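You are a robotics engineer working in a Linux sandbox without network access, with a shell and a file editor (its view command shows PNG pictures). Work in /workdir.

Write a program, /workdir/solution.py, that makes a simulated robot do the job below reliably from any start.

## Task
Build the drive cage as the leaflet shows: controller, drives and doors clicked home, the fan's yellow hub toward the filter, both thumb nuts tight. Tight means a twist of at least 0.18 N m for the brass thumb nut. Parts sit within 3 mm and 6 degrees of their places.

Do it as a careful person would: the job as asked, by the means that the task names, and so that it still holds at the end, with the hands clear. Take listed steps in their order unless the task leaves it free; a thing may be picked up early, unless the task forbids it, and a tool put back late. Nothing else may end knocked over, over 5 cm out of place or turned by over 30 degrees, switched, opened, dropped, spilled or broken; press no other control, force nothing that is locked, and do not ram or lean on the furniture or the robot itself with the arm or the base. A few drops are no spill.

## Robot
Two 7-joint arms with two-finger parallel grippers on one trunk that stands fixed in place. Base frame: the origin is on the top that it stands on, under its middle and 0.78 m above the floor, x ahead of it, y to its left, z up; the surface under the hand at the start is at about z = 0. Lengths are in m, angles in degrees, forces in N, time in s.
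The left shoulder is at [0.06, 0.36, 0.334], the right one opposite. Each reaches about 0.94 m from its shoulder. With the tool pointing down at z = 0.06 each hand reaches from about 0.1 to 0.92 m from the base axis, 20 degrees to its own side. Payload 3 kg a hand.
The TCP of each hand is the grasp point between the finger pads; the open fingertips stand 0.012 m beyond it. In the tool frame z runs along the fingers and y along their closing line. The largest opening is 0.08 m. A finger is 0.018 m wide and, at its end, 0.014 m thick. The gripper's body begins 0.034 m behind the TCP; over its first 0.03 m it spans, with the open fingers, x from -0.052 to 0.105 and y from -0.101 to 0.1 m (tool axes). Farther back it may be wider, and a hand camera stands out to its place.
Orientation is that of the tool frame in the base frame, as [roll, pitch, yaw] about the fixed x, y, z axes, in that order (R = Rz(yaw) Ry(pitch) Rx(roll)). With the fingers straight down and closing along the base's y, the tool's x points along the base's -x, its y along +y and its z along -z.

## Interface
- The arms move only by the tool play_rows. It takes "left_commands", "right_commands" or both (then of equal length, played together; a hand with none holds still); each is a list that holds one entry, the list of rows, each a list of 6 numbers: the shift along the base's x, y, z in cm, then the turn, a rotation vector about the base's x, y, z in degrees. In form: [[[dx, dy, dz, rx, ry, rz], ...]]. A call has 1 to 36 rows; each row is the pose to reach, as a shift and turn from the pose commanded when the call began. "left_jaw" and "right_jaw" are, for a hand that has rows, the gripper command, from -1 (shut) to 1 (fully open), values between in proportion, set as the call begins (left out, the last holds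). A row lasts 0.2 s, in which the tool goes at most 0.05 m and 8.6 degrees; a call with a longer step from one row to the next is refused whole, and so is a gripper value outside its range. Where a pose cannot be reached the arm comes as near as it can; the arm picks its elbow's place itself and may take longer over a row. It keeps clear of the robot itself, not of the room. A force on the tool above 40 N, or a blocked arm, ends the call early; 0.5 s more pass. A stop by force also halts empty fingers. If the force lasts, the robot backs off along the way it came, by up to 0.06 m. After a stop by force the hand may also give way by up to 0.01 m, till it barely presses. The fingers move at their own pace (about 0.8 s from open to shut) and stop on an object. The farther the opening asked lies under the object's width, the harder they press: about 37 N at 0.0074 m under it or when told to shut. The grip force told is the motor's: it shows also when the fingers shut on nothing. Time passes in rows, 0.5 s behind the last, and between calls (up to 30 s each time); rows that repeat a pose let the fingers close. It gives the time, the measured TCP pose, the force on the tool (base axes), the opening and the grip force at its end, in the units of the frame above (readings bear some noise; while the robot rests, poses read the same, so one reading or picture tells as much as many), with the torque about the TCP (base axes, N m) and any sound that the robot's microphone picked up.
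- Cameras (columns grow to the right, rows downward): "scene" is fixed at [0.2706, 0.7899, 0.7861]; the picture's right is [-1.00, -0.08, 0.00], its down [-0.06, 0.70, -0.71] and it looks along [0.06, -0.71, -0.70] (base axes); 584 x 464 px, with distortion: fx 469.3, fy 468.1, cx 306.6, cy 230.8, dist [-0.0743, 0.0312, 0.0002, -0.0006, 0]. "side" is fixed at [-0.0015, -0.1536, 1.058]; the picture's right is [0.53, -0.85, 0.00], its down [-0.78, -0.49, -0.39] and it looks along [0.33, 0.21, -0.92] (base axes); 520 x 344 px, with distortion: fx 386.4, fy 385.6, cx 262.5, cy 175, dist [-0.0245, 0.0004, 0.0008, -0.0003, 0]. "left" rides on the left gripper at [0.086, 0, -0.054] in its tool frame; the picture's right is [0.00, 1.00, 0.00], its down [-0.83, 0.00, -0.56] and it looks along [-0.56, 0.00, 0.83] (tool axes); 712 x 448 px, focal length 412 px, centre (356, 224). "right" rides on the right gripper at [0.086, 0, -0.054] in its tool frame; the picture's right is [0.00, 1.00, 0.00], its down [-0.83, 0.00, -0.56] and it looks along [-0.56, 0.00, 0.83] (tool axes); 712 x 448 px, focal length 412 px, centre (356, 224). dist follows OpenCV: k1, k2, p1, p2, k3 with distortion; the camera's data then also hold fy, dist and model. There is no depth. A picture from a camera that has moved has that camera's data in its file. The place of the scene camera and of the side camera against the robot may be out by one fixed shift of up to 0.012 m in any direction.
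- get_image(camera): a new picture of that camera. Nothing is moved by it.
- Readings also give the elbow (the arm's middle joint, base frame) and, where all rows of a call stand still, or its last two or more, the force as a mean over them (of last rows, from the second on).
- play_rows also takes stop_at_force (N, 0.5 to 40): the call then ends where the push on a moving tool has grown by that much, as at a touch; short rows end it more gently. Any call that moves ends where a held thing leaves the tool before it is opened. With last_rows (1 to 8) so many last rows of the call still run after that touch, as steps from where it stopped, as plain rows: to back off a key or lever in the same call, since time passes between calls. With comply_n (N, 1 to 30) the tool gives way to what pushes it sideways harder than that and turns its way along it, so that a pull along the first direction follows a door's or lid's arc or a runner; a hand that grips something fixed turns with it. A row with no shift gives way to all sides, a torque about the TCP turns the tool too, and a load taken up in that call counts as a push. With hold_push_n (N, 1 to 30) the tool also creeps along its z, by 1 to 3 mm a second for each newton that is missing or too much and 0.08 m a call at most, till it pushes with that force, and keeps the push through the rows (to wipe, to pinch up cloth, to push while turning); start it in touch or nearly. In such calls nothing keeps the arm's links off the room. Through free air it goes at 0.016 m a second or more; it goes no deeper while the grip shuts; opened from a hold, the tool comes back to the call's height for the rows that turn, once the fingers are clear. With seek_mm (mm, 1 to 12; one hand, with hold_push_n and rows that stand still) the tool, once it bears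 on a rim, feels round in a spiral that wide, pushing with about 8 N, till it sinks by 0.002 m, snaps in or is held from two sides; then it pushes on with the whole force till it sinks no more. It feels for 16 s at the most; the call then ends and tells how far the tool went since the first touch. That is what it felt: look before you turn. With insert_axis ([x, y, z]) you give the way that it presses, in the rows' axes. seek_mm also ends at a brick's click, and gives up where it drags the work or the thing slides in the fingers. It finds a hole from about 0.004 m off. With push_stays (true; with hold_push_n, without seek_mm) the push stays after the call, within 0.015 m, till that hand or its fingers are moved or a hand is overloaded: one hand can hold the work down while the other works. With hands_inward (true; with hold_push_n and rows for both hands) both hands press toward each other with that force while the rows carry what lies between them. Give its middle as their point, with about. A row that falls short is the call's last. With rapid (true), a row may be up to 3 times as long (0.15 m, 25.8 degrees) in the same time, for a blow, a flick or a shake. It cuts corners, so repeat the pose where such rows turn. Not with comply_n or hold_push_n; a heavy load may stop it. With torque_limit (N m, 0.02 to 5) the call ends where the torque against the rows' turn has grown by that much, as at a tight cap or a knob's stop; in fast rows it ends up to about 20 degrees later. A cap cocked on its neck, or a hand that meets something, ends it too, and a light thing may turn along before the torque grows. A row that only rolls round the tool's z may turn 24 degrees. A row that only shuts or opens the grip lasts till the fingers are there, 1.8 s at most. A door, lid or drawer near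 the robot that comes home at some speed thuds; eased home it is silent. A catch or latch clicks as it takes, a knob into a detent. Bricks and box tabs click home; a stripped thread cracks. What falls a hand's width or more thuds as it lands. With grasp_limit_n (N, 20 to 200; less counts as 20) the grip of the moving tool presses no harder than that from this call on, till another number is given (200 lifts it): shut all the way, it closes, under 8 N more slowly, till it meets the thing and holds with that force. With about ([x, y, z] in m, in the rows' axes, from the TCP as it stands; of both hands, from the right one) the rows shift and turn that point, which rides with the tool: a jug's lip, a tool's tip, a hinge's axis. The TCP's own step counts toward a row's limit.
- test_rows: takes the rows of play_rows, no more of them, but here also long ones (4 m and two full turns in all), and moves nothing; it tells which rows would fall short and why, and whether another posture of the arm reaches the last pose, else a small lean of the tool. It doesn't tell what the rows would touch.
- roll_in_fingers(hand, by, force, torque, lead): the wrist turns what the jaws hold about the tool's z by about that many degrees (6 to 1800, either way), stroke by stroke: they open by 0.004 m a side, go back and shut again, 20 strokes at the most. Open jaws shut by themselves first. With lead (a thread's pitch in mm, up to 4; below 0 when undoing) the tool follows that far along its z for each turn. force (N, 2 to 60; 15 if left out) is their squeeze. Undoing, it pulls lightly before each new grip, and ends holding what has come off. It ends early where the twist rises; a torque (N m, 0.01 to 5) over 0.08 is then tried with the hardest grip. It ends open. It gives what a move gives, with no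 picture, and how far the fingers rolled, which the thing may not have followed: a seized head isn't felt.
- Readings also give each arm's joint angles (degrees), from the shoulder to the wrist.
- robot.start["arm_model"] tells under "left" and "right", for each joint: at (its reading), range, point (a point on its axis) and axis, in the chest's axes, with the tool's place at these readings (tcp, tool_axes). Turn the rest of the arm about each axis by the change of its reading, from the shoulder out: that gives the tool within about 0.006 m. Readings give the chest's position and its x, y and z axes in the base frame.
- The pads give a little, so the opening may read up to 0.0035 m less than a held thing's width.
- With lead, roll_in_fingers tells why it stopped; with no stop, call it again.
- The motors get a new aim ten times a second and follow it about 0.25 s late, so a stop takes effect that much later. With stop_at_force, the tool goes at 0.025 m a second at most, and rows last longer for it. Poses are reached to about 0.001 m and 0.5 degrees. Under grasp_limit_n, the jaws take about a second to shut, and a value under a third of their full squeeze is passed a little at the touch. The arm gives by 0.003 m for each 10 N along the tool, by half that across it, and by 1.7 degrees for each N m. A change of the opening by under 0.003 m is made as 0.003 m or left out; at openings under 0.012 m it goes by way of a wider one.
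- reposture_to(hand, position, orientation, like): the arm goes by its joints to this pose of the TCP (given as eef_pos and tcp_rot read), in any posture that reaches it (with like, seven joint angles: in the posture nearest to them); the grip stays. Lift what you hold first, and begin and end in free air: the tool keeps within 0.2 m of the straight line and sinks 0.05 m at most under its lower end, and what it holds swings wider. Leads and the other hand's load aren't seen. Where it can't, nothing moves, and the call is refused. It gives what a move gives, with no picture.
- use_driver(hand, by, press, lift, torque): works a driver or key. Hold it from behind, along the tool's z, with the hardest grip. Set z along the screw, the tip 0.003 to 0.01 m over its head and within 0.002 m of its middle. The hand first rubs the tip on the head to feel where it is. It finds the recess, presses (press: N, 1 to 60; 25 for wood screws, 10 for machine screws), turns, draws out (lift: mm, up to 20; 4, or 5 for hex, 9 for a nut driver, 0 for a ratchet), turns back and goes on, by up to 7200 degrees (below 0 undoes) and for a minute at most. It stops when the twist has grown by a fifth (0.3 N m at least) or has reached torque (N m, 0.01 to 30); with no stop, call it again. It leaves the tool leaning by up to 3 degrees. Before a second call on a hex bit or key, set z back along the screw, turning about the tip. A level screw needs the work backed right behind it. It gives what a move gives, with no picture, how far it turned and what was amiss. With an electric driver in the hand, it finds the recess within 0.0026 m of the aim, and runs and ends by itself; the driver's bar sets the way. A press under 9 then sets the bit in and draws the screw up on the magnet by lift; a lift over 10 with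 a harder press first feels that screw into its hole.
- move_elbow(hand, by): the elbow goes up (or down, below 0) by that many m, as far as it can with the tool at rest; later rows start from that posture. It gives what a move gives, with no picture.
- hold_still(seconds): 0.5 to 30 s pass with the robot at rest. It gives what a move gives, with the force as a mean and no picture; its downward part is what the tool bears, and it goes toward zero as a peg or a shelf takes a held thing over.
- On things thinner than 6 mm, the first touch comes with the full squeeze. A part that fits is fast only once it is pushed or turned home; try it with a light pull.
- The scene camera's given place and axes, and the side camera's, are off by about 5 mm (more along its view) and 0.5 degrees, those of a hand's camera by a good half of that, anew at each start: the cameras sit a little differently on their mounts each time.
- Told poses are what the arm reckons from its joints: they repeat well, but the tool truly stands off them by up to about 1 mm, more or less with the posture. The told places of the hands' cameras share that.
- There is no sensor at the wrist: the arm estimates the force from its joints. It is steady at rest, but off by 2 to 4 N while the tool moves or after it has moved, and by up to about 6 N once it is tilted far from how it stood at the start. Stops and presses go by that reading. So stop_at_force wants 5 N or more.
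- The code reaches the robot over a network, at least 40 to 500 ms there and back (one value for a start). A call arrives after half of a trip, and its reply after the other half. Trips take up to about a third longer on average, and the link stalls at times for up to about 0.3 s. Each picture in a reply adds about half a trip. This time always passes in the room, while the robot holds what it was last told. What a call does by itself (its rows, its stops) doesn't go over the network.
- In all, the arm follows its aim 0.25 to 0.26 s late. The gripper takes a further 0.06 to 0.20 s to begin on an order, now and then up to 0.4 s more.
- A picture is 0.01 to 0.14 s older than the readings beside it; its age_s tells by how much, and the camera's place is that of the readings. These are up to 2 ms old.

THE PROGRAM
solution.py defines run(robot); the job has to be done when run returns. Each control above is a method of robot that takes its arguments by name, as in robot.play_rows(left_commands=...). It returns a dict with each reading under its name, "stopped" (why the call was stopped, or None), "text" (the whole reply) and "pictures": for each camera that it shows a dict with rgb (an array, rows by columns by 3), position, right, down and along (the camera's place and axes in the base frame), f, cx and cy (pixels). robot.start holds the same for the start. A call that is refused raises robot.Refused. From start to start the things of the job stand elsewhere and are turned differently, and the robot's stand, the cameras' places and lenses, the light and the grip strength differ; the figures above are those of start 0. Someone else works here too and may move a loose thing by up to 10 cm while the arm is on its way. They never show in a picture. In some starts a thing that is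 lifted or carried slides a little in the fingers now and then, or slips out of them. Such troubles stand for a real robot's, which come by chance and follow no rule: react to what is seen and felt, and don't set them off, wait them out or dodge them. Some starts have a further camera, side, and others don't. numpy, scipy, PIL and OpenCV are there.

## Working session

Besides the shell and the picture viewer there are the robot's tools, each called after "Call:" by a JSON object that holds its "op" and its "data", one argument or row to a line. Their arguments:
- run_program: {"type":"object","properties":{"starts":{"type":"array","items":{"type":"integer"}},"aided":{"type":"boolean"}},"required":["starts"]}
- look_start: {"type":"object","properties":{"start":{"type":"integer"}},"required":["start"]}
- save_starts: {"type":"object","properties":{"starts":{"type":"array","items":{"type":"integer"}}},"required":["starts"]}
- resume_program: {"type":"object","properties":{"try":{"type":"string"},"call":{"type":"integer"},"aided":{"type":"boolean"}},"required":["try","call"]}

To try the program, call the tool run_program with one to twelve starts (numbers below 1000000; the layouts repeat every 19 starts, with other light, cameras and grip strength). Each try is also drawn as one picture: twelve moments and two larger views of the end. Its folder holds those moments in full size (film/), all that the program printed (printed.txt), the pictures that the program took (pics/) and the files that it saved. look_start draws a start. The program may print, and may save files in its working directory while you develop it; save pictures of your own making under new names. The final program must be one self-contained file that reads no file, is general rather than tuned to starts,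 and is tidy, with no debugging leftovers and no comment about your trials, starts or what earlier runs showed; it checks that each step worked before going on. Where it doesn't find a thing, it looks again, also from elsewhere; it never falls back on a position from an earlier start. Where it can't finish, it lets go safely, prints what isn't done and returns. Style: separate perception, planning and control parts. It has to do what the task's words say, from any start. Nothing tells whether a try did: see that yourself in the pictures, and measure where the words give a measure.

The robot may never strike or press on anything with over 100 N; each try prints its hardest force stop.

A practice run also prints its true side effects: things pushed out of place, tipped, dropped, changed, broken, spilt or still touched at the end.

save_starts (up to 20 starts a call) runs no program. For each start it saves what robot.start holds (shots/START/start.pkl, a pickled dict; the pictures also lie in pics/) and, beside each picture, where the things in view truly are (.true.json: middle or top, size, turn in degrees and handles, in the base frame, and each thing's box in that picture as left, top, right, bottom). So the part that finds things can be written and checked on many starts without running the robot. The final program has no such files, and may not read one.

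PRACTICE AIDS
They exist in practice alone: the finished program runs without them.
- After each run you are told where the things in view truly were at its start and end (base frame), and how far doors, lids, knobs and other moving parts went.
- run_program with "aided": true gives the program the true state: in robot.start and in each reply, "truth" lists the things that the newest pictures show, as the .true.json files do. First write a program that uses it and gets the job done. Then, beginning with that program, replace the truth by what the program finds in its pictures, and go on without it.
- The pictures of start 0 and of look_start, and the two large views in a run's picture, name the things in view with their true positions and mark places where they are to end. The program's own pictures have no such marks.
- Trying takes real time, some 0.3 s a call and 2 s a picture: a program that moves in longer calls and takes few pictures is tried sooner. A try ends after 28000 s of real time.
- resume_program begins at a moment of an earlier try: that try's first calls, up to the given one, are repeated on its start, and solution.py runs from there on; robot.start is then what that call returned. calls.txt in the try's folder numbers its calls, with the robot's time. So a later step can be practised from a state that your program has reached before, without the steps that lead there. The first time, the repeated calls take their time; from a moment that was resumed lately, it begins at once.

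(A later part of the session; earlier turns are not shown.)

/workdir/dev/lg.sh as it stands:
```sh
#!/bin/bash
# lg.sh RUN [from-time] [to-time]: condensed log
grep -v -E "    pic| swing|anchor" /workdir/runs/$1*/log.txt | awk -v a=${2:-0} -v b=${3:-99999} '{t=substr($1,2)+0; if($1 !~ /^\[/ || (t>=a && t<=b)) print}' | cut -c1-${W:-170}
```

```bash
cd /workdir && cat src/k_job.py
```

```text
# --- The job.

SURVEY = ((0.36, 0.37, 5), (0.17, 0.13, -15), (0.36, 0.12, 0), (0.56, 0.15, 18))  # x, y to the arm's side, pitch
SEARCH_ORDER = ("bar", "door", "controller", "filter", "drive", "fan", "nut")  # the easiest to tell first
TOUCH, PUSHES = 12.0, (20.0, 27.0, 33.0)  # newtons: a stop at a touch, and pushes that click a part home
ATTEMPTS = 10
SEATED = 0.0022  # a part that is seen less than this over its seat is in it


class Surveyor:
    """Points the hand cameras at the table to find the parts."""

    def __init__(self, scene, vision, planner, motion):
        self.scene, self.vision, self.planner, self.motion = scene, vision, planner, motion

    def snap(self, arm):
        picture = self.motion.snap(arm)
        if arm.hand in self.vision.greys:
            picture.balance(self.vision.greys[arm.hand])
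        return picture

    def look(self, target, views, arms=None, without=()):
        """A list with the picture from the first view that an empty hand can take; empty if there is none."""
        for arm in arms or sorted(self.motion.arms, key=lambda a: -a.side * target[1]):
            ways = self.planner.viewings(arm, np.array(target), views, self.scene.solid_room(without))
            if not arm.load and self.motion.reach_any(ways):
                return [self.snap(arm)]
        return []

    def survey(self, needed):
        """Finds the cage and the parts, and calibrates the cameras."""
        scene, vision, pictures = self.scene, self.vision, []
        for arm in self.motion.arms:
            own = [picture for x, y, pitch in SURVEY for picture in self.look(
                (x, y * arm.side, 0), [(d, yaw, pitch) for yaw, d in grid((0, 20, -20), (0.5, 0.55))], [arm])]
            vision.learn_camera(arm.hand, arm.mount, own)
            pictures += own
        scans = vision.scans(pictures)
        for kind in ("cage", "leaflet"):
            vision.discover(scans, kind, 1)
        if not scene.of_kind("cage"):
            self.search("cage", (0.35, 0.0))
        scene.extent = table_extent(scans, scene.cage.pose[:2, 3], scene.extent)
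        log("extent", np.array(scene.extent))  #D
        middle = carry(scene.cage.pose, (0, 0, 0.1))
        around = [picture for arm, yaw in grid(self.motion.arms, (-75, 0, 75, 150)) for picture in self.look(
            middle, [(d, arm.side * yaw + more, 20) for more, d in grid((0, -15, 15), (0.3, 0.35))], [arm], [scene.cage])]
        vision.calibrate(around)
        pictures += around
        scans = vision.scans(pictures)
        for kind in SEARCH_ORDER:
            vision.discover(scans, kind, needed.count(kind))
        scene.surveyed, scene.clutter = True, clutter(scans, scene.extent, scene.solid_room())
        del scans
        for thing in scene.parts():
            vision.polish(thing, pictures)
        log_scene(self)  #D
        for thing in sorted(scene.parts(), key=lambda t: t.merit):
            if thing.merit < 0.55:
                self.inspect(thing)
        for kind in SEARCH_ORDER:
            for _ in range(needed.count(kind) - len(scene.of_kind(kind))):
                likely = scene.of_kind(kind) or scene.of_kind("drive" if kind in ("controller", "filter") else "bar")
                self.search(kind, (likely or [scene.cage])[0].pose[:2, 3])
        vision.find_rests(pictures)
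        log_scene(self)  #D

    def close_views(self, target, without, distances=(0.28, 0.36)):
        """Pictures of a point from two sides."""
        return [picture for yaws in ((-40, -70, -10, -100), (40, 70, 100, 10)) for picture in self.look(
            target, [(d, yaw, pitch) for pitch, d, yaw in itertools.product((25, 10, -10), distances, yaws)], without=without)]

    def inspect(self, thing):
        """Looks closely at a loose thing. Where it isn't there, it is struck from the scene."""
        pictures = self.close_views(carry(thing.pose, thing.shape.centre), [thing])
        if pictures and not self.vision.track(thing, pictures):
            self.scene.things.remove(thing)
        return thing in self.scene.things

    def inspect_around(self, things):
        """Looks closely at some things and at the loose parts next to them."""
        room = sum((thing.boxes() for thing in things), NO_BOXES)
        for thing in self.scene.parts():
            if thing.place is None and not thing.boxes().clears(room, 0.04) and not self.inspect(thing):
                self.scene.lost.append(thing)

    def settle_facing(self, thing):
        """Looks at a plate's face to tell which way it is turned."""
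        target, normal = carry(thing.pose, thing.shape.centre), heading(thing.pose)
        for side in (180, 0):
            pictures = self.look(target, [(d, (normal + side + more + 180) % 360 - 180, pitch) for pitch, more, d in
                                          itertools.product((35, 22), (0, 25, -25, 45, -45), (0.26, 0.34))], without=[thing])
            if pictures and self.vision.faces_right_way(thing, pictures):
                thing.facing_known = True
                return
        raise Trouble(f"can't tell which way the {thing.kind} faces")

    def cage_views(self, place):
        """Yields growing lists of pictures of a place: from where the hands are, then from more sides."""
        pictures = [self.snap(arm) for arm in self.motion.arms if not arm.load]
        yield pictures
        target = carry(self.scene.cage.pose, [*place.pose[:2, 3], RIM * MM])
        for yaws in ((-60, -90, -30), (60, 90, 30), (0, 180)):
            pictures = pictures + self.look(target, [(d, yaw, pitch) for pitch, d, yaw in itertools.product(
                (25, 10), (0.24, 0.3), yaws)], without=self.scene.things)
            yield pictures[-3:]

    def height_over_seat(self, thing):
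        """How far over its seat a part is seen. Where it isn't seen in its place at all, it counts as lost."""
        for pictures in self.cage_views(thing.place):
            rise = self.vision.rise_in_place(thing, pictures)
            if rise is not None:
                log_truth(thing)  #D
                return rise
        self.scene.lose(thing)
        raise Trouble("it isn't in its place")

    def find_again(self, lost, places):
        """Finds a lost part: in a free place that it may have fallen into, or else on the table."""
        cage = self.scene.cage
        for place in places:
            seat = Thing(lost.kind, cage.pose @ place.pose)
            if (place.kind == lost.kind != "nut" and not self.scene.occupant(place)
                    and np.linalg.norm((seat.pose - lost.pose)[:2, 3]) < 0.04):
                seat.place = place
                if any(self.vision.rise_in_place(seat, pictures) is not None
                       for pictures in itertools.islice(self.cage_views(place), 2)):
                    self.scene.things.append(seat)
                    break
        else:
            found = self.search(lost.kind, lost.pose[:2, 3])
            if gap_between(found.pose, lost.pose)[0] < 0.005:
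                found.tries, found.set_down, found.hard_to_see = lost.tries, lost.set_down, True
        self.scene.lost.remove(lost)

    def search_views(self, near):
        """Yields lists of pictures of the table, from a point outward."""
        yield self.close_views((*near, 0.02), self.scene.things, (0.36, 0.44))
        (low, far), (right, left) = self.scene.extent
        spots = grid(np.linspace(max(low, 0.08), far - 0.2, 3), np.linspace(right + 0.12, left - 0.12, 4))
        for yaws, spot in grid(((0, 30, -30), (90, -90, 60, -60)), sorted(spots, key=lambda s: np.linalg.norm(s - near))):
            yield self.look((*spot, 0.0), [(d, yaw, pitch) for pitch, d, yaw in itertools.product(
                (5, 25, -15), (0.4, 0.5), yaws)], without=self.scene.things)

    def search(self, kind, near):
        """Looks over the table until one more thing of a kind is found."""
        for pictures in filter(None, self.search_views(np.array(near))):
            for thing in self.vision.discover(self.vision.scans(pictures), kind, 1):
                log("found", kind, thing.merit, thing.pose)  #D
                if kind == "cage" or len(pictures) > 1 and self.vision.track(thing, pictures) or self.inspect(thing):
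                    return thing
        raise Trouble(f"the {kind} can't be found")


class Handler:
    """Picks parts up and sets them down."""

    def __init__(self, scene, vision, planner, motion, surveyor):
        self.scene, self.vision, self.planner, self.motion, self.surveyor = scene, vision, planner, motion, surveyor
        self.last_arm = None

    def pick(self, thing, grasp, way):
        """Takes a part, following it in the hand's pictures. Returns early where it has to be planned anew."""
        arm, motion, planned = way.arm, self.motion, thing.pose
        log("pick", thing.kind, arm.hand, thing.pose, "hold", grasp.hold, grasp.opening)  #D
        thing.tries.append((arm, grasp))
        motion.set_fingers(arm, grasp.opening)
        motion.reach(way)
        pictures, away = [], unit((way.poses[0] - way.poses[1])[:3, 3])
        trusted, thing.hard_to_see = thing.hard_to_see, False
        for back in (0.055, 0.015):
            pictures.append(self.surveyor.snap(arm))
            if not (self.vision.track(thing, pictures) or self.vision.track(thing, pictures[-1:]) or trusted):
                self.scene.lose(thing)
                raise Trouble("it isn't where it was")
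            log_truth(thing)  #D
            grasp = self.planner.grasp_again(arm, thing, grasp, planned)
            if grasp is None:
                return motion.rise(arm)
            if not motion.move(arm, shift(*away * back) @ thing.pose @ grasp.hold, step=0.02, opening=grasp.opening,
                               guard=TOUCH + 3):
                raise Trouble("the hand met something")
        if not motion.move(arm, thing.pose @ grasp.hold, step=0.005, guard=TOUCH):
            raise Trouble("the fingers met something")
        motion.move(arm, arm.aim, opening=0.0)
        log(" grip", arm.gap / MM, grasp.width / MM, arm.force)  #D
        if not grasp.fits(arm.gap):
            motion.move(arm, arm.aim, opening=grasp.opening)
            raise Trouble("the fingers didn't close on it")
        thing.pose = swivelled(thing.pose, grasp.skew, arm.tool[:3, 3])
        arm.take(thing, grasp)
        self.last_arm = arm
        if not motion.move(arm, shift(z=0.025) @ arm.aim, step=0.005, guard=TOUCH + 6):
            self.release(arm)
            raise Trouble("it doesn't come up freely")
        thing.tries = []
        motion.move(arm, raised(arm.aim, arm.gear()), step=0.03)

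    def measure(self, arm, observer=None, anew=True):
        """Finds out how the held part sits in the fingers; unless `anew`, that is nearly known. Returns how well the
        pictures bear it out."""
        thing = arm.load
        pictures = [self.surveyor.snap(a) for a in (arm, observer) if a]
        sights = [self.vision.anchored(p, [thing]) if observer else self.vision.sight(p, [thing]) for p in pictures]
        fit = self.vision.held_pose(thing, arm.tool, sights, anew)
        log(" held", fit.support, fit.count, inverse(thing.pose) @ fit.pose)  #D
        if fit.support < 0.45 * anew or not arm.holds_well():
            thing.doubts += 1
            raise Trouble("it can't be made out in the fingers")
        thing.pose = fit.pose
        arm.take(thing, arm.grasp)
        log_truth(thing)  #D
        return fit.support

    def set_down(self, arm, place):
        """Lays the held part on the table, so that it can be taken in a better way."""
        thing, motion = arm.load, self.motion
        if not arm.grasp.rough:
            self.measure(arm)
        plan = next(filter(None, (self.planner.setting_down(arm, thing, arm.grasp, place, aim) for aim in AIMS)), None)
        if plan is None:
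            return self.put_away(arm)
        pose, way = plan
        log("set down", pose)  #D
        motion.reach(way)
        if not motion.move(arm, shift(z=0.015) @ way.poses[1], step=0.02, guard=TOUCH):
            thing.doubts += 1
            raise Trouble("it met something on the way down")
        motion.move(arm, way.poses[1], step=0.005, guard=TOUCH)
        self.release(arm)
        thing.pose, thing.set_down = pose, True
        motion.move(arm, way.poses[2], step=0.02)

    def put_away(self, arm):
        """Lowers what the fingers hold, however it sits in them, until it touches the table, and lets go."""
        thing, motion = arm.load, self.motion
        way = motion.reach_any(self.planner.lowerings(arm, thing))
        if way is None:
            raise Trouble("there is no room to set it down")
        log("put away", way.poses[1])  #D
        motion.move(arm, way.poses[1], step=0.005, guard=TOUCH)
        arm.load = arm.grasp = None
        self.scene.lose(thing)
        motion.move(arm, arm.aim, opening=min(0.08, arm.gap + 0.03))
        motion.move(arm, way.poses[0], step=0.02)

    def release(self, arm):
        opening = arm.grasp.released()
        if not arm.holds_well():
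            raise Trouble("it has slid in the fingers")
        arm.load = arm.grasp = None
        self.motion.move(arm, arm.aim, opening=opening)

    def recover(self):
        """Notes what has left the fingers, brings both hands up into free air, and gets rid of a doubtful hold."""
        for arm in self.motion.arms:
            if arm.load and arm.gap < EMPTY_GAP:
                self.scene.lose(arm.load)
                arm.load = arm.grasp = None
            if not arm.load and arm.gap > arm.opening + 2 * MM:
                self.motion.move(arm, arm.aim, opening=arm.gap + RELEASE)
            self.motion.rise(arm)
        for arm in self.motion.arms:
            if arm.load and (arm.load.doubts > 1 or not arm.holds_well()):
                self.put_away(arm)


class Job:
    """Takes the parts to their places one after the other."""

    def __init__(self, robot):
        self.scene, self.arms = Scene(), [Arm(hand, robot.start) for hand in HANDS]
        self.vision, self.planner = Vision(self.scene), Planner(self.scene, self.arms)
        self.motion = Motion(robot, self.arms, self.planner)
        self.surveyor = Surveyor(self.scene, self.vision, self.planner, self.motion)
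        self.handler = Handler(self.scene, self.vision, self.planner, self.motion, self.surveyor)
        self.places, self.done, self.clicks_before = leaflet_places(), 0, 0

    def build(self):
        if not self.scene.surveyed:
            self.surveyor.survey([place.kind for place in self.places])
        for place in self.places[self.done:]:
            self.fill(place)
            self.done += 1

    def fill(self, place):
        """Gets a part into a place and home, trying anew after each trouble."""
        for attempt in range(ATTEMPTS):
            try:
                log("=== fill", place.kind, place.pose[0, 3] / MM)  #D
                if attempt:
                    self.handler.recover()
                for _ in range(12):
                    if self.scene.occupant(place):
                        return self.seat(self.scene.occupant(place))
                    self.advance(place)
                raise Trouble("no hand gets a good hold of it")
            except Trouble as trouble:
                log("TROUBLE", trouble)  #D
                print(f"{place.kind}: {trouble}")
        raise Trouble(f"the {place.kind} doesn't go into its place")

    def advance(self, place):
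        """Takes the next step toward filling a place."""
        arm = next((arm for arm in self.arms if arm.load), None)
        loose = [thing for thing in self.scene.of_kind(place.kind) if thing.place is None]
        if arm and not arm.holds_well():
            raise Trouble("it has slid in the fingers")
        if arm and not arm.grasp.rough and self.planner.placing(arm, place.kind, arm.grasp, place):
            self.insert(arm, place)
        elif arm:
            self.handler.set_down(arm, place)
        elif self.scene.lost:
            self.surveyor.find_again(self.scene.lost[0], self.places[self.done:])
        elif unsure := [thing for thing in loose if rivals_of(thing) and not thing.facing_known]:
            self.surveyor.settle_facing(unsure[0])
        elif plan := self.planner.next_pick(loose, place, self.handler.last_arm):
            self.handler.pick(*plan)
        else:
            self.surveyor.inspect_around(loose)
            raise Trouble("no hand can take it as it lies")

    def insert(self, arm, place):
        """Lines the held part up over its place, lowers it into the cage and lets go."""
        thing, motion, handler = arm.load, self.motion, self.handler
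        motion.reach(way := self.planner.placing(arm, place.kind, arm.grasp, place))
        view = motion.reach_any(self.planner.observings(way, place), may_disturb=False)
        observer = view and view.arm
        log(" observer", observer and observer.tool)  #D
        seated = self.scene.cage.pose @ place.pose @ way.symmetry
        hover = shift(z=place.entry + HOVER) @ seated
        handler.measure(arm, observer)
        way = self.planner.placing(arm, place.kind, arm.grasp, place, [way.symmetry])
        if way is None:
            return
        if not motion.move(arm, way.poses[0], guard=TOUCH + 6) or not motion.move(arm, way.poses[1], step=0.015, guard=TOUCH):
            thing.doubts += 1
            raise Trouble("it met something over the cage")
        for _ in range(3):
            if handler.measure(arm, observer, anew=False) < 0.5:
                handler.measure(arm, observer)
            miss = np.linalg.norm(carry(thing.pose, thing.shape.corners) - carry(hover, thing.shape.corners), axis=1).max()
            log(" miss", miss / MM, inverse(hover) @ thing.pose)  #D
            rise = self.planner.lowest_rise(arm, arm.grasp, place, seated)
            if rise is None or miss > 0.02:
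                return motion.rise(arm)
            motion.move(arm, hover @ arm.grasp.hold, step=0.012, guard=TOUCH)
            if miss < 2.5 * MM:
                break
        self.clicks_before = motion.clicks
        self.lower(arm, place, seated, rise)
        if place.kind == "nut":
            return self.start_nut(arm, place)
        handler.release(arm)
        thing.pose, thing.place = seated, place
        motion.move(arm, shift(z=0.02) @ arm.aim, step=0.01)
        motion.move(arm, raised(arm.aim, arm.gear()))

    def lower(self, arm, place, seated, rise):
        """Lowers the held part into its place, to a height over its seat. Once in its mouth it gets a firmer push."""
        for push, over in ((TOUCH, MM * place.clicks), (PUSHES[0], 0.0 if rise > MM else -4 * MM)):
            self.motion.move(arm, shift(z=rise + over) @ seated @ arm.grasp.hold, step=0.005, guard=push)
            height = arm.load.pose[2, 3] - seated[2, 3]
            log(" lowered", height / MM, rise / MM, arm.force)  #D
            if height < rise + 3 * MM:
                return
            if height > place.entry - 0.7 * MM:
                break
            self.motion.move(arm, shift(z=2 * MM) @ arm.aim)
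        arm.load.doubts += 1
        raise Trouble("it caught on the way in")

    def seat(self, thing):
        """Gets a part that is in its place all the way home; one that won't go there is to be taken out again."""
        place = thing.place
        for attempt in range(4):
            rise = self.surveyor.height_over_seat(thing)
            clicked = self.motion.clicks > self.clicks_before or attempt > 1
            if rise < SEATED and (clicked or not place.clicks) and (thing.kind != "nut" or thing.tight):
                return
            if thing.kind == "nut":
                self.tighten(thing, rise)
            elif attempt < 3 and self.press(thing, rise) and rise < SEATED:
                return
        if thing.kind != "nut":
            thing.pose, thing.place = shift(z=rise) @ thing.pose, None
        raise Trouble("it doesn't go home")

    def press(self, thing, rise):
        """Presses on a part with the shut fingertips. Returns whether it clicked."""
        motion = self.motion
        way = self.planner.pressing(thing, rise, self.handler.last_arm)
        if way is None:
            raise Trouble("no hand can press it")
        arm, (above, touch, home) = way.arm, way.poses
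        motion.reach(way)
        motion.set_fingers(arm, 0.0)
        motion.move(arm, shift(z=0.006) @ touch, step=0.01, guard=TOUCH)
        for push in PUSHES if thing.place.clicks else (TOUCH,):
            if motion.clicks == self.clicks_before or not thing.place.clicks:
                motion.move(arm, shift(z=-0.016) @ home, step=0.001, guard=push)
                log(" pressed", push, (arm.tool[2, 3] - home[2, 3]) / MM, arm.force, motion.clicks - self.clicks_before)  #D
                motion.move(arm, shift(z=0.005) @ arm.aim)
        motion.move(arm, shift(z=0.02) @ touch, step=0.02)
        motion.move(arm, above)
        return motion.clicks > self.clicks_before

    def start_nut(self, arm, place):
        """Turns the held nut onto the thread of its stud."""
        thing, motion = arm.load, self.motion
        if not arm.holds_well():
            raise Trouble("it has left the fingers")
        arm.load = arm.grasp = None
        thing.pose, thing.place = self.scene.cage.pose @ place.pose, place
        motion.screw(arm, 540)
        motion.move(arm, shift(z=0.03) @ arm.aim, step=0.01, opening=NUT_OPENING)
        motion.move(arm, raised(arm.aim, arm.gear()))

    def tighten(self, thing, rise):
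        """Runs a started nut down until its twist rises, and measures the twist again on a new grip."""
        motion = self.motion
        way = self.planner.screwing(thing, rise, self.handler.last_arm)
        if way is None:
            raise Trouble("no hand can turn it")
        arm = way.arm
        motion.reach(way)
        motion.set_fingers(arm, NUT_OPENING)
        if not motion.move(arm, way.poses[1], step=0.01, guard=TOUCH):
            raise Trouble("the fingers met something")
        for turns in np.diff(np.r_[np.arange(0, rise / MM / NUT_LEAD + 1.4, 2.5), rise / MM / NUT_LEAD + 1.5]):
            if motion.screw(arm, 360 * turns):
                break
        thing.tight = any(motion.wrench(arm, share * NUT_TWIST) for share in (1.0, 0.9, 0.8, 0.8))
        motion.move(arm, shift(z=0.03) @ arm.aim, step=0.01)
        motion.move(arm, raised(arm.aim, arm.gear()))

    def finish(self):
        """Sets down what is still held, and takes both hands clear."""
        for _ in range(3):
            try:
                self.handler.recover()
                for arm in self.arms:
                    if arm.load:
                        self.handler.put_away(arm)
                for arm in self.arms:
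                    self.motion.park(arm)
                return
            except Trouble as trouble:
                print(f"Clearing up: {trouble}")


def run(robot):
    job = Job(robot)
    log_begin(job, robot)  #D
    try:
        job.build()
        print("The drive cage is built.")
    except Trouble as trouble:
        print(f"Stopped: {trouble}")
        print("Not done:", ", ".join(place.kind for place in job.places[job.done:]))
    job.finish()
```

```bash
cd /workdir && W=200 dev/lg.sh 036_start12 | sed -n '18,110p'
```

```text
[49 232]     drive 0.75 <298.9 387.8 57.9|-0.0 0.2 -125.1> err [-0.1 -1.2 -0.1] yaw -125.0 tilt 0
[49 232]     fan 0.65 <264.7 -228.3 43.0|-0.0 0.0 -89.7> err [-0.3 -0.3 -0. ] yaw -90.0 tilt 0
[49 232]     nut 0.99 <367.0 -332.5 6.6|0.1 -0.0 1.6> err [-1.  -0.5 -0.4] yaw -1.0 tilt 0
[49 232]     nut 0.93 <525.9 -205.9 6.5|0.3 0.0 9.7> err [-0.1 -0.9 -0.5] yaw 146.0 tilt 0
[49 236]     cage 0.40 <289.8 129.3 -0.2|-0.0 -0.0 -90.1> 
[49 236]     leaflet 0.65 <612.3 115.0 0.0|-0.0 0.0 -90.5> 
[49 236]     bar 0.94 <409.7 -156.3 19.1|-0.0 -0.3 90.1> err [-0.3 -1.3  0.1] yaw -90.0 tilt 0
[49 236]     door 0.88 <306.7 -62.6 19.1|71.1 -89.6 -22.4> err [-0.3 -1.6 -0.9] yaw 14.0 tilt 87
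[49 236]     door 0.94 <462.8 -121.8 11.1|-78.8 -89.8 -111.3> err [-0.2 -0.8  0.1] yaw -9.0 tilt 90
[49 236]     door 0.87 <177.7 -143.9 11.2|-112.9 -89.8 -79.7> err [-0.3 -0.9  0.2] yaw -10.0 tilt 90
[49 236]     door 0.93 <387.5 73.5 11.1|178.5 -89.8 13.3> err [ 0.5 -0.5  0.1] yaw 14.0 tilt 90
[49 236]     controller 0.62 <332.6 434.5 63.0|0.1 -0.6 -125.0> err [-0.4 -2.5  0. ] yaw -125.0 tilt 1
[49 236]     filter 0.80 <353.6 467.4 72.0|-0.0 0.2 -125.0> err [-0.4 -0.6 -0. ] yaw -125.0 tilt 0
[49 236]     drive 0.79 <264.7 338.5 58.0|-0.0 -0.3 -124.8> err [-0.3 -0.5  0. ] yaw -125.0 tilt 0
[49 236]     drive 0.81 <315.9 412.4 57.9|-0.0 -0.2 -124.5> err [-0.1 -0.6 -0.1] yaw -125.0 tilt 0
[49 236]     drive 0.73 <281.9 363.2 58.0|-0.0 -0.1 -125.1> err [-0.1 -0.8 -0. ] yaw -125.0 tilt 0
[49 236]     drive 0.75 <298.9 387.8 57.9|-0.0 0.2 -125.1> err [-0.1 -1.2 -0.1] yaw -125.0 tilt 0
[49 236]     fan 0.65 <264.7 -228.3 43.0|-0.0 0.0 -89.7> err [-0.3 -0.3 -0. ] yaw -90.0 tilt 0
[49 236]     nut 0.99 <367.0 -332.5 6.6|0.1 -0.0 1.6> err [-1.  -0.5 -0.4] yaw -1.0 tilt 0
[49 236]     nut 0.93 <525.9 -205.9 6.5|0.3 0.0 9.7> err [-0.1 -0.9 -0.5] yaw 146.0 tilt 0
[49 236]     drive rest 0.89 <309.1 402.4 -0.8|-0.1 -0.0 -124.7> 
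[49 236]     fan rest 0.89 <264.7 -150.6 -0.2|0.0 -0.1 -90.1> 
[49 236]     bar rest 0.86 <389.7 -155.7 -0.6|-0.0 -0.0 -90.0> 
[49 236] === fill controller -72.80
[86 241] facing controller [(np.int64(448), np.int64(16))]
[86 242] pick controller left <332.6 434.5 63.0|0.1 -0.6 -125.0> hold <0.0 0.0 46.0|-180.0 -24.0 -90.0> 0.02
[91 245] track controller 0.55 44 <-1.6 -1.1 0.0|-0.1 0.6 0.4>
[91 245]       truth controller err [-0.3 -0.5  0. ] yaw -125.0 tilt 1
[95 247] track controller 0.75 129 <-0.2 -0.1 -0.0|-0.0 0.0 0.3>
[95 247]       truth controller err [-0.3 -0.3  0. ] yaw -125.0 tilt 1
[100 248]  grip 7.40 8.00 [-1.2  1.6  1. ]
[109 251]  observer <288.8 32.3 326.2|180.0 20.7 -89.7>
[109 253]  held 0.95 434 <0.3 -0.0 0.4|0.0 0.5 -0.0>
[109 253]       truth controller err [-0.3 -0.1  0.7] yaw -90.0 tilt 0
[114 256]  held 0.83 364 <-0.2 -0.3 -0.4|-0.2 -0.1 -0.2>
[114 256]       truth controller err [-0.3 -0.7  0.4] yaw -90.0 tilt 0
[114 256]  miss 0.75 <-0.2 -0.2 -0.5|-0.2 -0.0 -0.1>
[120 258]  lowered 24.89 24.00 [-1.2  0.1  0.5]
[123 263]  check None None
[127 268]  check None None
[136 274]  check None None
[142 279]  check (0.6224752303254026, 258) <0.3 0.0 3.2|0.8 0.0 -0.1>
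[142 279]       truth controller err [-0.2 -0.9 -1.2] yaw -90.0 tilt 0
[159 283]    ! play_rows stopped in row 19 (right hand): FORCE (line)  [-1.6 -0.7 -1.2] [-1.1  1.7  3.4]
[159 283]  pressed 20.00 1.94 [-1.1  1.7  3.4] 0
[165 284]    ! play_rows stopped in row 20 (right hand): FORCE (line) {'heard': 'snap'} [-1.7 -0.7 -1. ] [-1.6  1.8  0.7]
[165 284]  pressed 27.00 0.74 [-1.6  1.8  0.7] 1
[168 290]  check (0.7514180297445239, 89) <-0.2 -0.3 1.2|0.0 -0.0 -0.1>
[168 290]       truth controller err [-0.2 -0.9 -0.2] yaw -90.0 tilt 0
[168 290] === fill drive -50.00
[168 301] pick drive left <315.9 412.4 57.9|-0.0 -0.2 -124.5> hold <0.0 12.0 47.0|-180.0 -24.0 -90.0> 0.01
[182 305] track drive 0.59 62 <-0.8 -0.1 0.1|-0.0 0.2 -0.2>
[182 305]       truth drive err [0.3 0.1 0. ] yaw -125.0 tilt 0
[186 309] track drive 0.55 116 <-0.0 0.1 0.1|0.0 0.0 0.1>
[186 309]       truth drive err [0.3 0.1 0.1] yaw -125.0 tilt 0
[193 310]  grip 6.70 7.00 [-1.7  0.2 -0.3]
[201 314]  observer <288.2 10.8 326.5|-179.9 20.9 -89.9>
[201 316]  held 0.96 312 <0.6 0.1 0.7|0.3 0.0 -0.0>
[201 316]       truth drive err [ 0.4 -0.7  1.3] yaw -90.0 tilt 0
[206 319]  held 0.88 364 <-0.2 -0.3 -0.2|-0.2 -0.1 -0.1>
[206 319]       truth drive err [-0.4 -0.5  0.8] yaw -90.0 tilt 0
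[206 319]  miss 0.41 <-0.2 -0.2 0.0|-0.1 -0.1 -0.2>
[212 321]  lowered 29.32 28.00 [-0.6  0.6 -0.1]
[216 323]  check (0.94814930026123, 297) <0.5 -0.2 2.7|-0.5 -0.5 0.2>
[216 323]       truth drive err [-0.2 -0.7 -1.2] yaw -90.0 tilt 0
[228 326]    ! play_rows stopped in row 18 (right hand): FORCE (line) {'heard': 'snap'} [-0.4 -0.9  0.3] [-1.5  0.9  1.2]
[228 326]  pressed 20.00 0.82 [-1.5  0.9  1.2] 1
[232 328]  check (0.9481091850898856, 209) <0.5 -0.2 2.4|-0.5 0.3 0.4>
[232 328]       truth drive err [-0.2 -0.7 -0.2] yaw -90.0 tilt 0
[238 330]  check (0.9351096995117281, 203) <0.6 -0.2 2.5|-0.5 0.2 0.2>
[238 330]       truth drive err [-0.2 -0.7 -0.2] yaw -90.0 tilt 0
[246 333]  check (0.9707213038377592, 213) <0.8 -0.1 2.8|-0.6 0.3 0.3>
[246 333]       truth drive err [-0.2 -0.7 -0.2] yaw -90.0 tilt 0
[246 333] TROUBLE it doesn't go home
[246 333] === fill drive -50.00
[248 344] pick drive left <298.9 387.8 57.9|-0.0 0.2 -125.1> hold <0.0 24.0 47.0|-180.0 -34.0 -90.0> 0.01
[261 347] track drive 0.75 74 <-0.6 -0.2 0.1|-0.0 -0.2 0.8>
[261 347]       truth drive err [ 0.1 -0.6  0. ] yaw -125.0 tilt 0
[264 348] track drive 0.72 143 <-0.1 0.0 0.0|-0.1 0.0 -0.2>
[264 348]       truth drive err [ 0.2 -0.5  0. ] yaw -125.0 tilt 0
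[270 349]  grip 6.70 7.00 [-1.3  0.1  2.5]
[278 353]  observer <288.4 10.1 326.8|180.0 20.7 -89.8>
[278 355]  held 0.93 311 <0.3 -0.1 1.0|0.8 -0.3 0.0>
[278 355]       truth drive err [-0.3 -1.2  1.4] yaw -90.0 tilt 0
[282 358]  held 0.91 400 <0.0 -0.2 -0.3|-0.3 -0.1 0.1>
[282 358]       truth drive err [-0.3 -0.7  0.6] yaw -90.0 tilt 1
[282 358]  miss 0.79 <0.0 -0.1 -0.2|-0.5 -0.2 -0.1>
[286 359]    ! play_rows stopped in row 5 (left hand): FORCE (line)  [-2.4 -1.2 -0.1] [-0.4  1.1 -1.6]
[286 359]  lowered 101.26 24.00 [-2.4 -1.2 -0.1]
[288 360]    ! play_rows stopped in row 3 (left hand): FORCE (line)  [-0.4  0.8  0.5] [-0.5  0.7 -1.3]
[288 360]  lowered 101.46 24.00 [-0.4  0.8  0.5]
[289 361] TROUBLE it caught on the way in
[289 361] === fill drive -50.00
```

```bash
cd /workdir && cat src/e_view.py && cat src/e_scene.py
```

```text
class Vision:
    """Keeps the scene up to date from pictures."""

    def __init__(self, scene):
        self.scene = scene
        self.mounts, self.told, self.greys, self.fingers = {}, {}, {}, {}

    def sight(self, picture, without=()):
        bodies = [(thing.shape, thing.pose) for thing in self.scene.things if thing not in without]
        return Sight(picture, picture.tool @ self.mounts[picture.hand], bodies + picture.hands)

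    def scans(self, pictures, without=()):
        scans = [Scan(self.sight(picture, without), self.scene.extent) for picture in pictures]
        for thing in self.scene.things:
            if thing not in without:
                self.explain(scans, thing)
        return scans

    @staticmethod
    def explain(scans, thing):
        if not thing.kind.endswith("rest"):
            for scan in scans:
                scan.explain(thing.shape, thing.pose)

    def learn_camera(self, hand, told, pictures):
        """Takes a camera's colour cast from raw pictures of the table, and its place on the hand from the fingers,
        which alone stay sharp in the mean of the pictures."""
        self.greys[hand] = np.median([table_colour(picture.rgb) for picture in pictures], axis=0)
        for picture in pictures:
            picture.balance(self.greys[hand])
        self.told[hand], self.fingers[hand] = told, copy.copy(pictures[0])
        self.fingers[hand].rgb = np.mean([picture.rgb for picture in pictures], axis=0)
        self.mounts[hand] = fit_mount(told, told, self.fingers[hand], radii=(26, 18, 10, 6, 3, 2))[0]

    def calibrate(self, pictures):
        """Refines the cameras' places and the cage's from pictures of the cage from different sides."""
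        cage, poses = self.scene.cage, []
        for hand in self.mounts:
            sights = [self.sight(picture, [cage]) for picture in pictures if picture.hand == hand]
            self.mounts[hand], pose = fit_mount(self.mounts[hand], self.told[hand], self.fingers[hand], sights, cage.pose,
                                                (6, 4, 3, 2, 2))
            log("mount", hand, inverse(self.told[hand]) @ self.mounts[hand], "cage", pose)  #D
            poses.append(pose)
        cage.pose = blend(*poses, [0.5])[0]

    def discover(self, scans, kind, count, region=None):
        """Adds up to `count` things of a kind to the scene; returns them."""
        found = []
        while len(found) < count:
            matches = find(kind, scans, region or self.scene.extent, self.scene.solid_room(), count - len(found))
            for merit, pose in matches:
                if merit > 0.7 * matches[0][0]:
                    found.append(Thing(kind, pose, merit))
                    if rivals_of(found[-1]):
                        self.faces_right_way(found[-1], [scan.sight.picture for scan in scans])
                    self.scene.things.append(found[-1])
                    self.explain(scans, found[-1])
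                    for scan in scans:
                        scan.sight.others.append((found[-1].shape, found[-1].pose))
            if not matches:
                break
        return found

    def polish(self, thing, pictures):
        """Fits a thing again once its neighbours are known; its merit becomes how well the pictures bear it out."""
        fit = settle(thing.kind, thing.pose, [self.sight(picture, [thing]) for picture in pictures], (4, 2, 2))
        thing.pose, thing.merit = fit.pose, fit.support * min(1.0, fit.count / (0.4 * len(thing.shape.points)))

    def find_rests(self, pictures):
        """Adds the rests that the parts stand on."""
        for kind, (name, (x, y)) in RESTS.items():
            if self.of_use(kind) and not self.scene.of_kind(name):
                pose, sights = self.scene.of_kind(kind)[0].pose, [self.sight(picture) for picture in pictures]
                fit = max((refine(name, shift(*pose[:2, 3]) @ turn("z", heading(pose) + flip) @ shift(x * MM, y * MM), sights)
                           for flip in (0, 180)), key=lambda f: f.support)
                if fit.support > 0.4:
                    self.scene.things.append(Thing(name, fit.pose, fit.support))

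    def of_use(self, kind):
        return any(thing.place is None for thing in self.scene.of_kind(kind))

    def track(self, thing, pictures):
        """Fits a loose thing anew in close pictures. Returns whether it is still there."""
        sights = [self.sight(picture, [thing]) for picture in pictures]
        fit = settle(thing.kind, thing.pose, sights, (8, 4, 3, 2))
        for dx, dy, yaw in ((0, 0, 0), (4, 0, 0), (-4, 0, 0), (0, 4, 0), (0, -4, 0), (0, 0, 8), (0, 0, -8)):
            if fit.support < 0.7:
                other = settle(thing.kind, shift(dx * MM, dy * MM) @ swivelled(thing.pose, yaw), sights, (14, 8, 4, 3, 2))
                fit = other if other.support > fit.support + 0.08 else fit
        log("track", thing.kind, fit.support, fit.count, inverse(thing.pose) @ fit.pose)  #D
        distance, angle = gap_between(thing.pose, fit.pose)
        gone = len(fit.outlines[-1].ids) > 20 and Fit(fit.pose, fit.outlines[-1:]).support < 0.2
        if gone or fit.support < (0.42 if distance < 4 * MM and angle < 5 else 0.55) or fit.count < 25:
            return False
        thing.pose = fit.pose
        return True

    def faces_right_way(self, thing, pictures):
        """Settles which way round a plate is. Returns False where the pictures don't tell."""
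        sights = [self.sight(picture, [thing]) for picture in pictures]
        for _ in range(3):
            votes = [(*colour_evidence(thing.shape, thing.pose, rival, sights), rival) for rival in rivals_of(thing)]
            log("facing", thing.kind, [vote[:2] for vote in votes])  #D
            better = [(contra - pro, rival) for pro, contra, rival in votes if contra > 25 + 2.5 * pro]
            if not better:
                return all(pro > 25 + 2.5 * contra for pro, contra, _ in votes)
            thing.pose = settle(thing.kind, max(better, key=lambda option: option[0])[1], sights, (4, 2, 2)).pose
        return False

    def anchored(self, picture, without=()):
        """A sight whose camera pose is corrected by where the cage shows in it."""
        cage = self.scene.cage
        fit = fit_pose(CAGE, cage.pose, [self.sight(picture, [cage])], (0.6, 0.6, 0.6, 0.12, 0.12, 0.12), (4, 2))
        sight = self.sight(picture, without)
        if fit.count > 40:
            sight.camera = cage.pose @ inverse(fit.pose) @ sight.camera
        log(" anchor", picture.hand, fit.support, fit.count, inverse(cage.pose) @ fit.pose)  #D
        return sight

    def rise_in_place(self, thing, pictures):
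        """How far over its seat the pictures show a part in its place; None if they don't show it there."""
        sights, best = [self.anchored(picture, [thing]) for picture in pictures], None
        for rise in np.arange(0, thing.place.entry + 0.004, 0.006):
            fit = fit_pose(thing.shape, shift(z=rise) @ thing.pose, sights, (1, 1, 4, 1, 1.5, 1), (8, 4, 2))
            if fit.count > 40 and fit.support > (best.support + 0.03 if best else 0.62):
                best = fit
                if fit.support > 0.8:
                    break
        log(" check", best and (best.support, best.count), best and inverse(thing.pose) @ best.pose)  #D
        return best and best.pose[2, 3] - thing.pose[2, 3]

    @staticmethod
    def held_pose(thing, tool, sights, anew):
        """The fit of a held part. With `anew` it may have slid between the pads, or turned far about them."""
        axes = tool[:3, :3]
        fit = fit_pose(thing.shape, thing.pose, sights, (1, 0.5, 1, 0.5, 1.2, 0.5), (4, 2, 2), axes)
        pivot = tool @ shift(*np.clip(pinched(thing.kind, inverse(tool) @ thing.pose), -0.008, 0.008))
        guesses = [(0, 0, 0, 10), (0, 0, -4, 6), (0, 0, 4, 6), *itertools.product((0, -8, 8), (0, 8, 16), (0, -12, 12), [20]),
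                   *[(0, dz, side * angle, 16) for angle in range(24, 91, 13) for side in (-1, 1) for dz in (0, 4)]]
        for rank, (dx, dz, angle, radius) in enumerate(guesses if anew else []):
            if fit.support > (0.9 if rank < 3 else 0.7):
                break
            guess = pivot @ shift(dx * MM, 0, dz * MM) @ turn("y", angle) @ inverse(pivot) @ thing.pose
            other = fit_pose(thing.shape, guess, sights, (5, 0.7, 5, 0.8, 8, 0.8), (radius, radius // 2, 3, 2), axes)
            if other.support > fit.support + 0.04 and other.count > 0.5 * fit.count:
                fit = other
        return fit


# --- What is known of the table.

def hull_boxes(kind):
    """The room that a thing takes up."""
    if kind == "cage":
        walls = [wall for s in (-1, 1) for wall in ((pm(106), (30.8 * s, 40.2 * s), (0, RIM)),
                                                    ((93 * s, 106 * s), pm(40), (0, RIM)))]
        return Boxes.spanning((pm(106), pm(40.2), (0, 100)), (pm(124), pm(52), (0, 13)), *walls, *[
            span for x, y in STUDS for span in (((x - 6.5, x + 6.5), (y - 9, y + 9), (RIM, POST_TOP)),
                                                ((x - 3, x + 3), (y - 3, y + 3), (RIM, STUD_TOP)))])
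    if kind == "drive":
        return Boxes.spanning((pm(3.5), pm(35), pm(50)))
    if kind == "leaflet":
        return (Boxes.spanning((pm(212), (-30, 4), (0, 303))).at(shift(y=-0.093) @ turn("x", -28.4) @ turn("z", 180))
                + Boxes.spanning((pm(212), (-40, 100), (0, 90)), (pm(212), (20, 100), (90, 200))))
    return Boxes.around(SHAPES[kind])


HULLS = {kind: hull_boxes(kind) for kind in SHAPES}
MAST = (Boxes.spanning((pm(52), pm(52), (-20, 52)), (pm(53), pm(38), (30, 90)), (pm(25), pm(25), (95, 900)), rounding=15)
        + Boxes.spanning(((-85, 77), pm(28), (78, 116)), rounding=8))


LEAST_MERIT = 0.16


class Thing:
    """Something on the table. `place` is set once it sits in the cage."""

    def __init__(self, kind, pose, merit=1.0):
        self.kind, self.shape, self.pose, self.merit, self.place = kind, SHAPES[kind], pose, merit, None
        self.facing_known = self.tight = self.set_down = self.hard_to_see = False
        self.tries, self.doubts = [], 0  # the grasps that failed on it, and the troubles since it was picked

    def boxes(self):
        return HULLS[self.kind].at(self.pose)


def refine(kind, pose, sights, radii=(6, 3, 2)):
    """Fits the pose of something that rests on the table."""
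    if kind in ("cage", "leaflet") or kind.endswith("rest"):
        return fit_pose(SHAPES[kind], pose, sights, (15, 15, 0.3, 0.1, 0.1, 5), radii=(3 * radii[0], 2 * radii[0]) + radii
                        if kind != "cage" else radii)
    lean = 2.5 if kind in ("door", "nut") else 1
    return fit_pose(SHAPES[kind], pose, sights, (6, 6, 3, lean, lean, 6), radii=radii)


def stances_near(kind, pose):
    """The poses close to a given one in which a part is exactly in a stance, on the table or on a rest."""
    for stance in STANCES[kind]:
        level = pose @ inverse(stance.pose)
        base = min(stance.bases, key=lambda height: abs(pose[2, 3] - stance.pose[2, 3] - height))
        if tilt_of(level) < (30 if kind == "door" else 15) and abs(pose[2, 3] - stance.pose[2, 3] - base) < 12 * MM:
            mark = carry(level, stance.mark) - carry(turn("z", heading(level)), stance.mark)
            yield stance.placed(*mark[:2], base, heading(level))


def settle(kind, pose, sights, radii):
    """The best fit of a loose part near a pose. One that has it exactly in a stance is preferred."""
    def exact(near):
        return max((fit_pose(SHAPES[kind], start, sights, (5, 5, 0.1, 0.2, 0.2, 5), radii)
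                    for start in stances_near(kind, near)), key=lambda fit: fit.support, default=None)

    best, allowance = exact(pose), 0.1 if kind in ("door", "nut") else 0.2
    if best and best.support > 0.8:
        return best
    free = refine(kind, pose, sights, radii)
    best = max(filter(None, (best, exact(free.pose))), key=lambda fit: fit.support, default=None)
    return best if best and best.support > free.support - allowance else free


def table_extent(scans, middle, limits):
    """The x and y ranges of the table around a point of it: as far as the scans show its grey."""
    axes = [np.arange(low, high, 0.005) for low, high in limits]
    x, y = np.meshgrid(*axes, indexing="ij")
    grey, gold, known = np.zeros(x.shape), np.zeros(x.shape), np.zeros(x.shape, bool)
    for scan in scans:
        at, seen = scan.read(np.stack([x, y, np.zeros(x.shape)], -1))
        grey = np.maximum(grey, seen * scan.tint(at, TINTS.index("table")))
        gold, known = np.maximum(gold, seen * scan.tint(at, TINTS.index("gold"))), known | seen
    extent = []
    for axis, band in ((0, np.abs(y - middle[1]) < 0.4), (1, np.abs(x - middle[0]) < 0.25)):
        count = (known & band).sum(1 - axis)
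        fence = (axis == 1) & ((gold * band).sum(1 - axis) > 0.18 * count)
        off = (count > 20) & (((grey * band).sum(1 - axis) < 0.35 * count) | fence)
        edges, (low, high) = axes[axis][off], limits[axis]
        extent.append((edges[edges < middle[axis] - 0.2].max(initial=low) + 0.025,
                       edges[edges > middle[axis] + 0.2].min(initial=high) - 0.025))
    return extent


def clutter(scans, extent, known):
    """Points of the table that no scan shows bare, and that the room of the known things doesn't account for."""
    x, y = np.meshgrid(*[np.arange(low, high, 0.005) for low, high in extent], indexing="ij")
    points, bare = np.stack([x, y, np.zeros(x.shape)], -1), np.zeros(x.shape)
    for scan in scans:
        at, seen = scan.read(points)
        bare = np.maximum(bare, seen * scan.tint(at, TINTS.index("table")))
    points = points[::3, ::3][ndimage.binary_opening(bare < 0.3, np.ones((3, 3)))[::3, ::3]]
    return points[Boxes.dots(points).clearances(known) > 0.02]


def sights_of(point, scans):
    """The sights of the few nearest scans that show a point."""
    showing = [scan.sight for scan in scans if scan.sight.picture.shows(
        scan.sight.picture.project(carry(scan.to_camera, point)), -20)]
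    return sorted(showing, key=lambda sight: np.linalg.norm(sight.camera[:3, 3] - point))[:6] or [scans[0].sight]


def find(kind, scans, region, occupied, count=1):
    """The best matches for a kind of thing in a region, each as (merit, pose). None lies in `occupied` room."""
    base, shape, candidates = 0.0 if kind in ("cage", "leaflet") else 0.008, SHAPES[kind], []
    more = {"fan": 20, "filter": 8}.get(kind, 3)  # these have no telling colour
    for index, stance in enumerate(STANCES[kind]):
        usual = index == 0 or kind == "door"
        candidates += [(score * (1.0 if usual else 0.85), pose)
                       for score, pose in stance.search(scans, region, base, occupied, count + (more if usual else 1))
                       if HULLS[kind].at(pose).clearance(occupied) > -5 * MM]
    fitted, found = [], []
    for score, pose in sorted(candidates, key=lambda c: -c[0])[:4 + more + 5 * count]:
        sights = sights_of(carry(pose, shape.centre), scans)
        fit = refine(kind, pose, sights)
        if 0.3 < fit.support < 0.7 and shape.radius < 0.1:
            fit = max([fit] + [refine(kind, swivelled(pose, yaw), sights) for yaw in (-8, 8)], key=lambda f: f.support)
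        fitted.append((score * fit.support * fit.count / (fit.count + 0.12 * len(shape.points)), fit.pose))
    for merit, pose in sorted(fitted, key=lambda c: -c[0]):
        if len(found) < count and merit > LEAST_MERIT and HULLS[kind].at(pose).clearance(occupied) > -3 * MM:
            found.append((merit, pose))
            occupied = occupied + HULLS[kind].grown(6 if kind == "drive" else 0).at(pose)
    return found


def rivals_of(thing):
    """The poses in which a plate has much the same outline and look, but is the wrong way round."""
    lying, middle = int(tilt_of(thing.pose) > 45), shift(x=thing.shape.solids[0].centre[0])
    axes = {"controller": "z" + "xy" * lying, "drive": "y" * lying, "fan": "z"}.get(thing.kind, "")
    return [thing.pose @ middle @ turn(axis, 180) @ inverse(middle) for axis in axes]


def colour_evidence(shape, pose, rival, sights):
    """How many pixels speak for a pose by their hue, and how many for its rival."""
    def chroma(rgb):
        level = rgb.mean(1, keepdims=True)
        return (rgb - level) / (level + 8)

    votes = []
    for sight in sights:
        picture = sight.picture
        corners = picture.project(carry(inverse(sight.camera) @ pose, shape.corners))
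        low, high = (np.clip(c, 0, picture.size).astype(int) for c in (corners.min(0), corners.max(0)))
        pixels = np.stack(np.meshgrid(np.arange(low[0], high[0], 2), np.arange(low[1], high[1], 2)), -1).reshape(-1, 2)
        (_, body, _, ours), (_, rival_body, _, theirs) = (sight.render([(shape, p)] + sight.others, pixels)
                                                          for p in (pose, rival))
        rgb = picture.rgb[pixels[:, 1], pixels[:, 0]]
        ours, theirs, seen = chroma(ours), chroma(theirs), chroma(rgb)
        glare = (rgb.mean(1) > 120) & (np.linalg.norm(seen, axis=1) < 0.4)
        telling = (body == 0) & (rival_body == 0) & (np.linalg.norm(ours - theirs, axis=1) > 0.4) & ~glare
        votes += list(np.sum((seen - 0.4 * (ours + theirs)) * (ours - theirs), 1)[telling] > 0)
    return sum(votes), len(votes) - sum(votes)


class Scene:
    """The things on the table, as far as they have been seen."""

    def __init__(self):
        self.things, self.lost = [], []
        self.extent = ((-0.05, 0.85), (-0.72, 0.75))
        self.surveyed, self.clutter = False, np.zeros((0, 3))

    def of_kind(self, kind):
        return [thing for thing in self.things if thing.kind == kind]

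    @property
    def cage(self):
        return self.of_kind("cage")[0]

    def parts(self):
        return [thing for thing in self.things if thing.kind not in ("cage", "leaflet") and not thing.kind.endswith("rest")]

    def occupant(self, place):
        return next((thing for thing in self.things if thing.place is place), None)

    def lose(self, thing):
        self.things.remove(thing)
        self.lost.append(thing)

    def solid_room(self, without=()):
        """The room that no other part can be in."""
        return sum((t.boxes() for t in self.things if t not in without and not t.kind.endswith("rest")), MAST.grown(-10))

    def boxes(self, without=()):
        """All that an arm must keep clear of. What lies beyond the table's edges is unknown, and so is the
        table itself before it has been surveyed."""
        (_, far), (right, left) = np.array(self.extent) / MM
        right = min(right - 150, -560) if self.surveyed else -560
        room = Boxes.spanning((pm(2000), pm(2000), (-200, -0.6 if self.surveyed else 170)),
                              (pm(2000), (right - 500, right), pm(2000)), (pm(2000), (left + 150, 2000), (0, 200)),
                              ((far + 60, 2000), pm(2000), (0, 500)), ((-2000, -300), pm(2000), pm(2000)))
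        if not self.of_kind("leaflet"):
            room = room + Boxes.spanning(((520, 1000), pm(2000), (0, 270)))
        return sum((thing.boxes() for thing in self.things if thing not in without), room + MAST)
```

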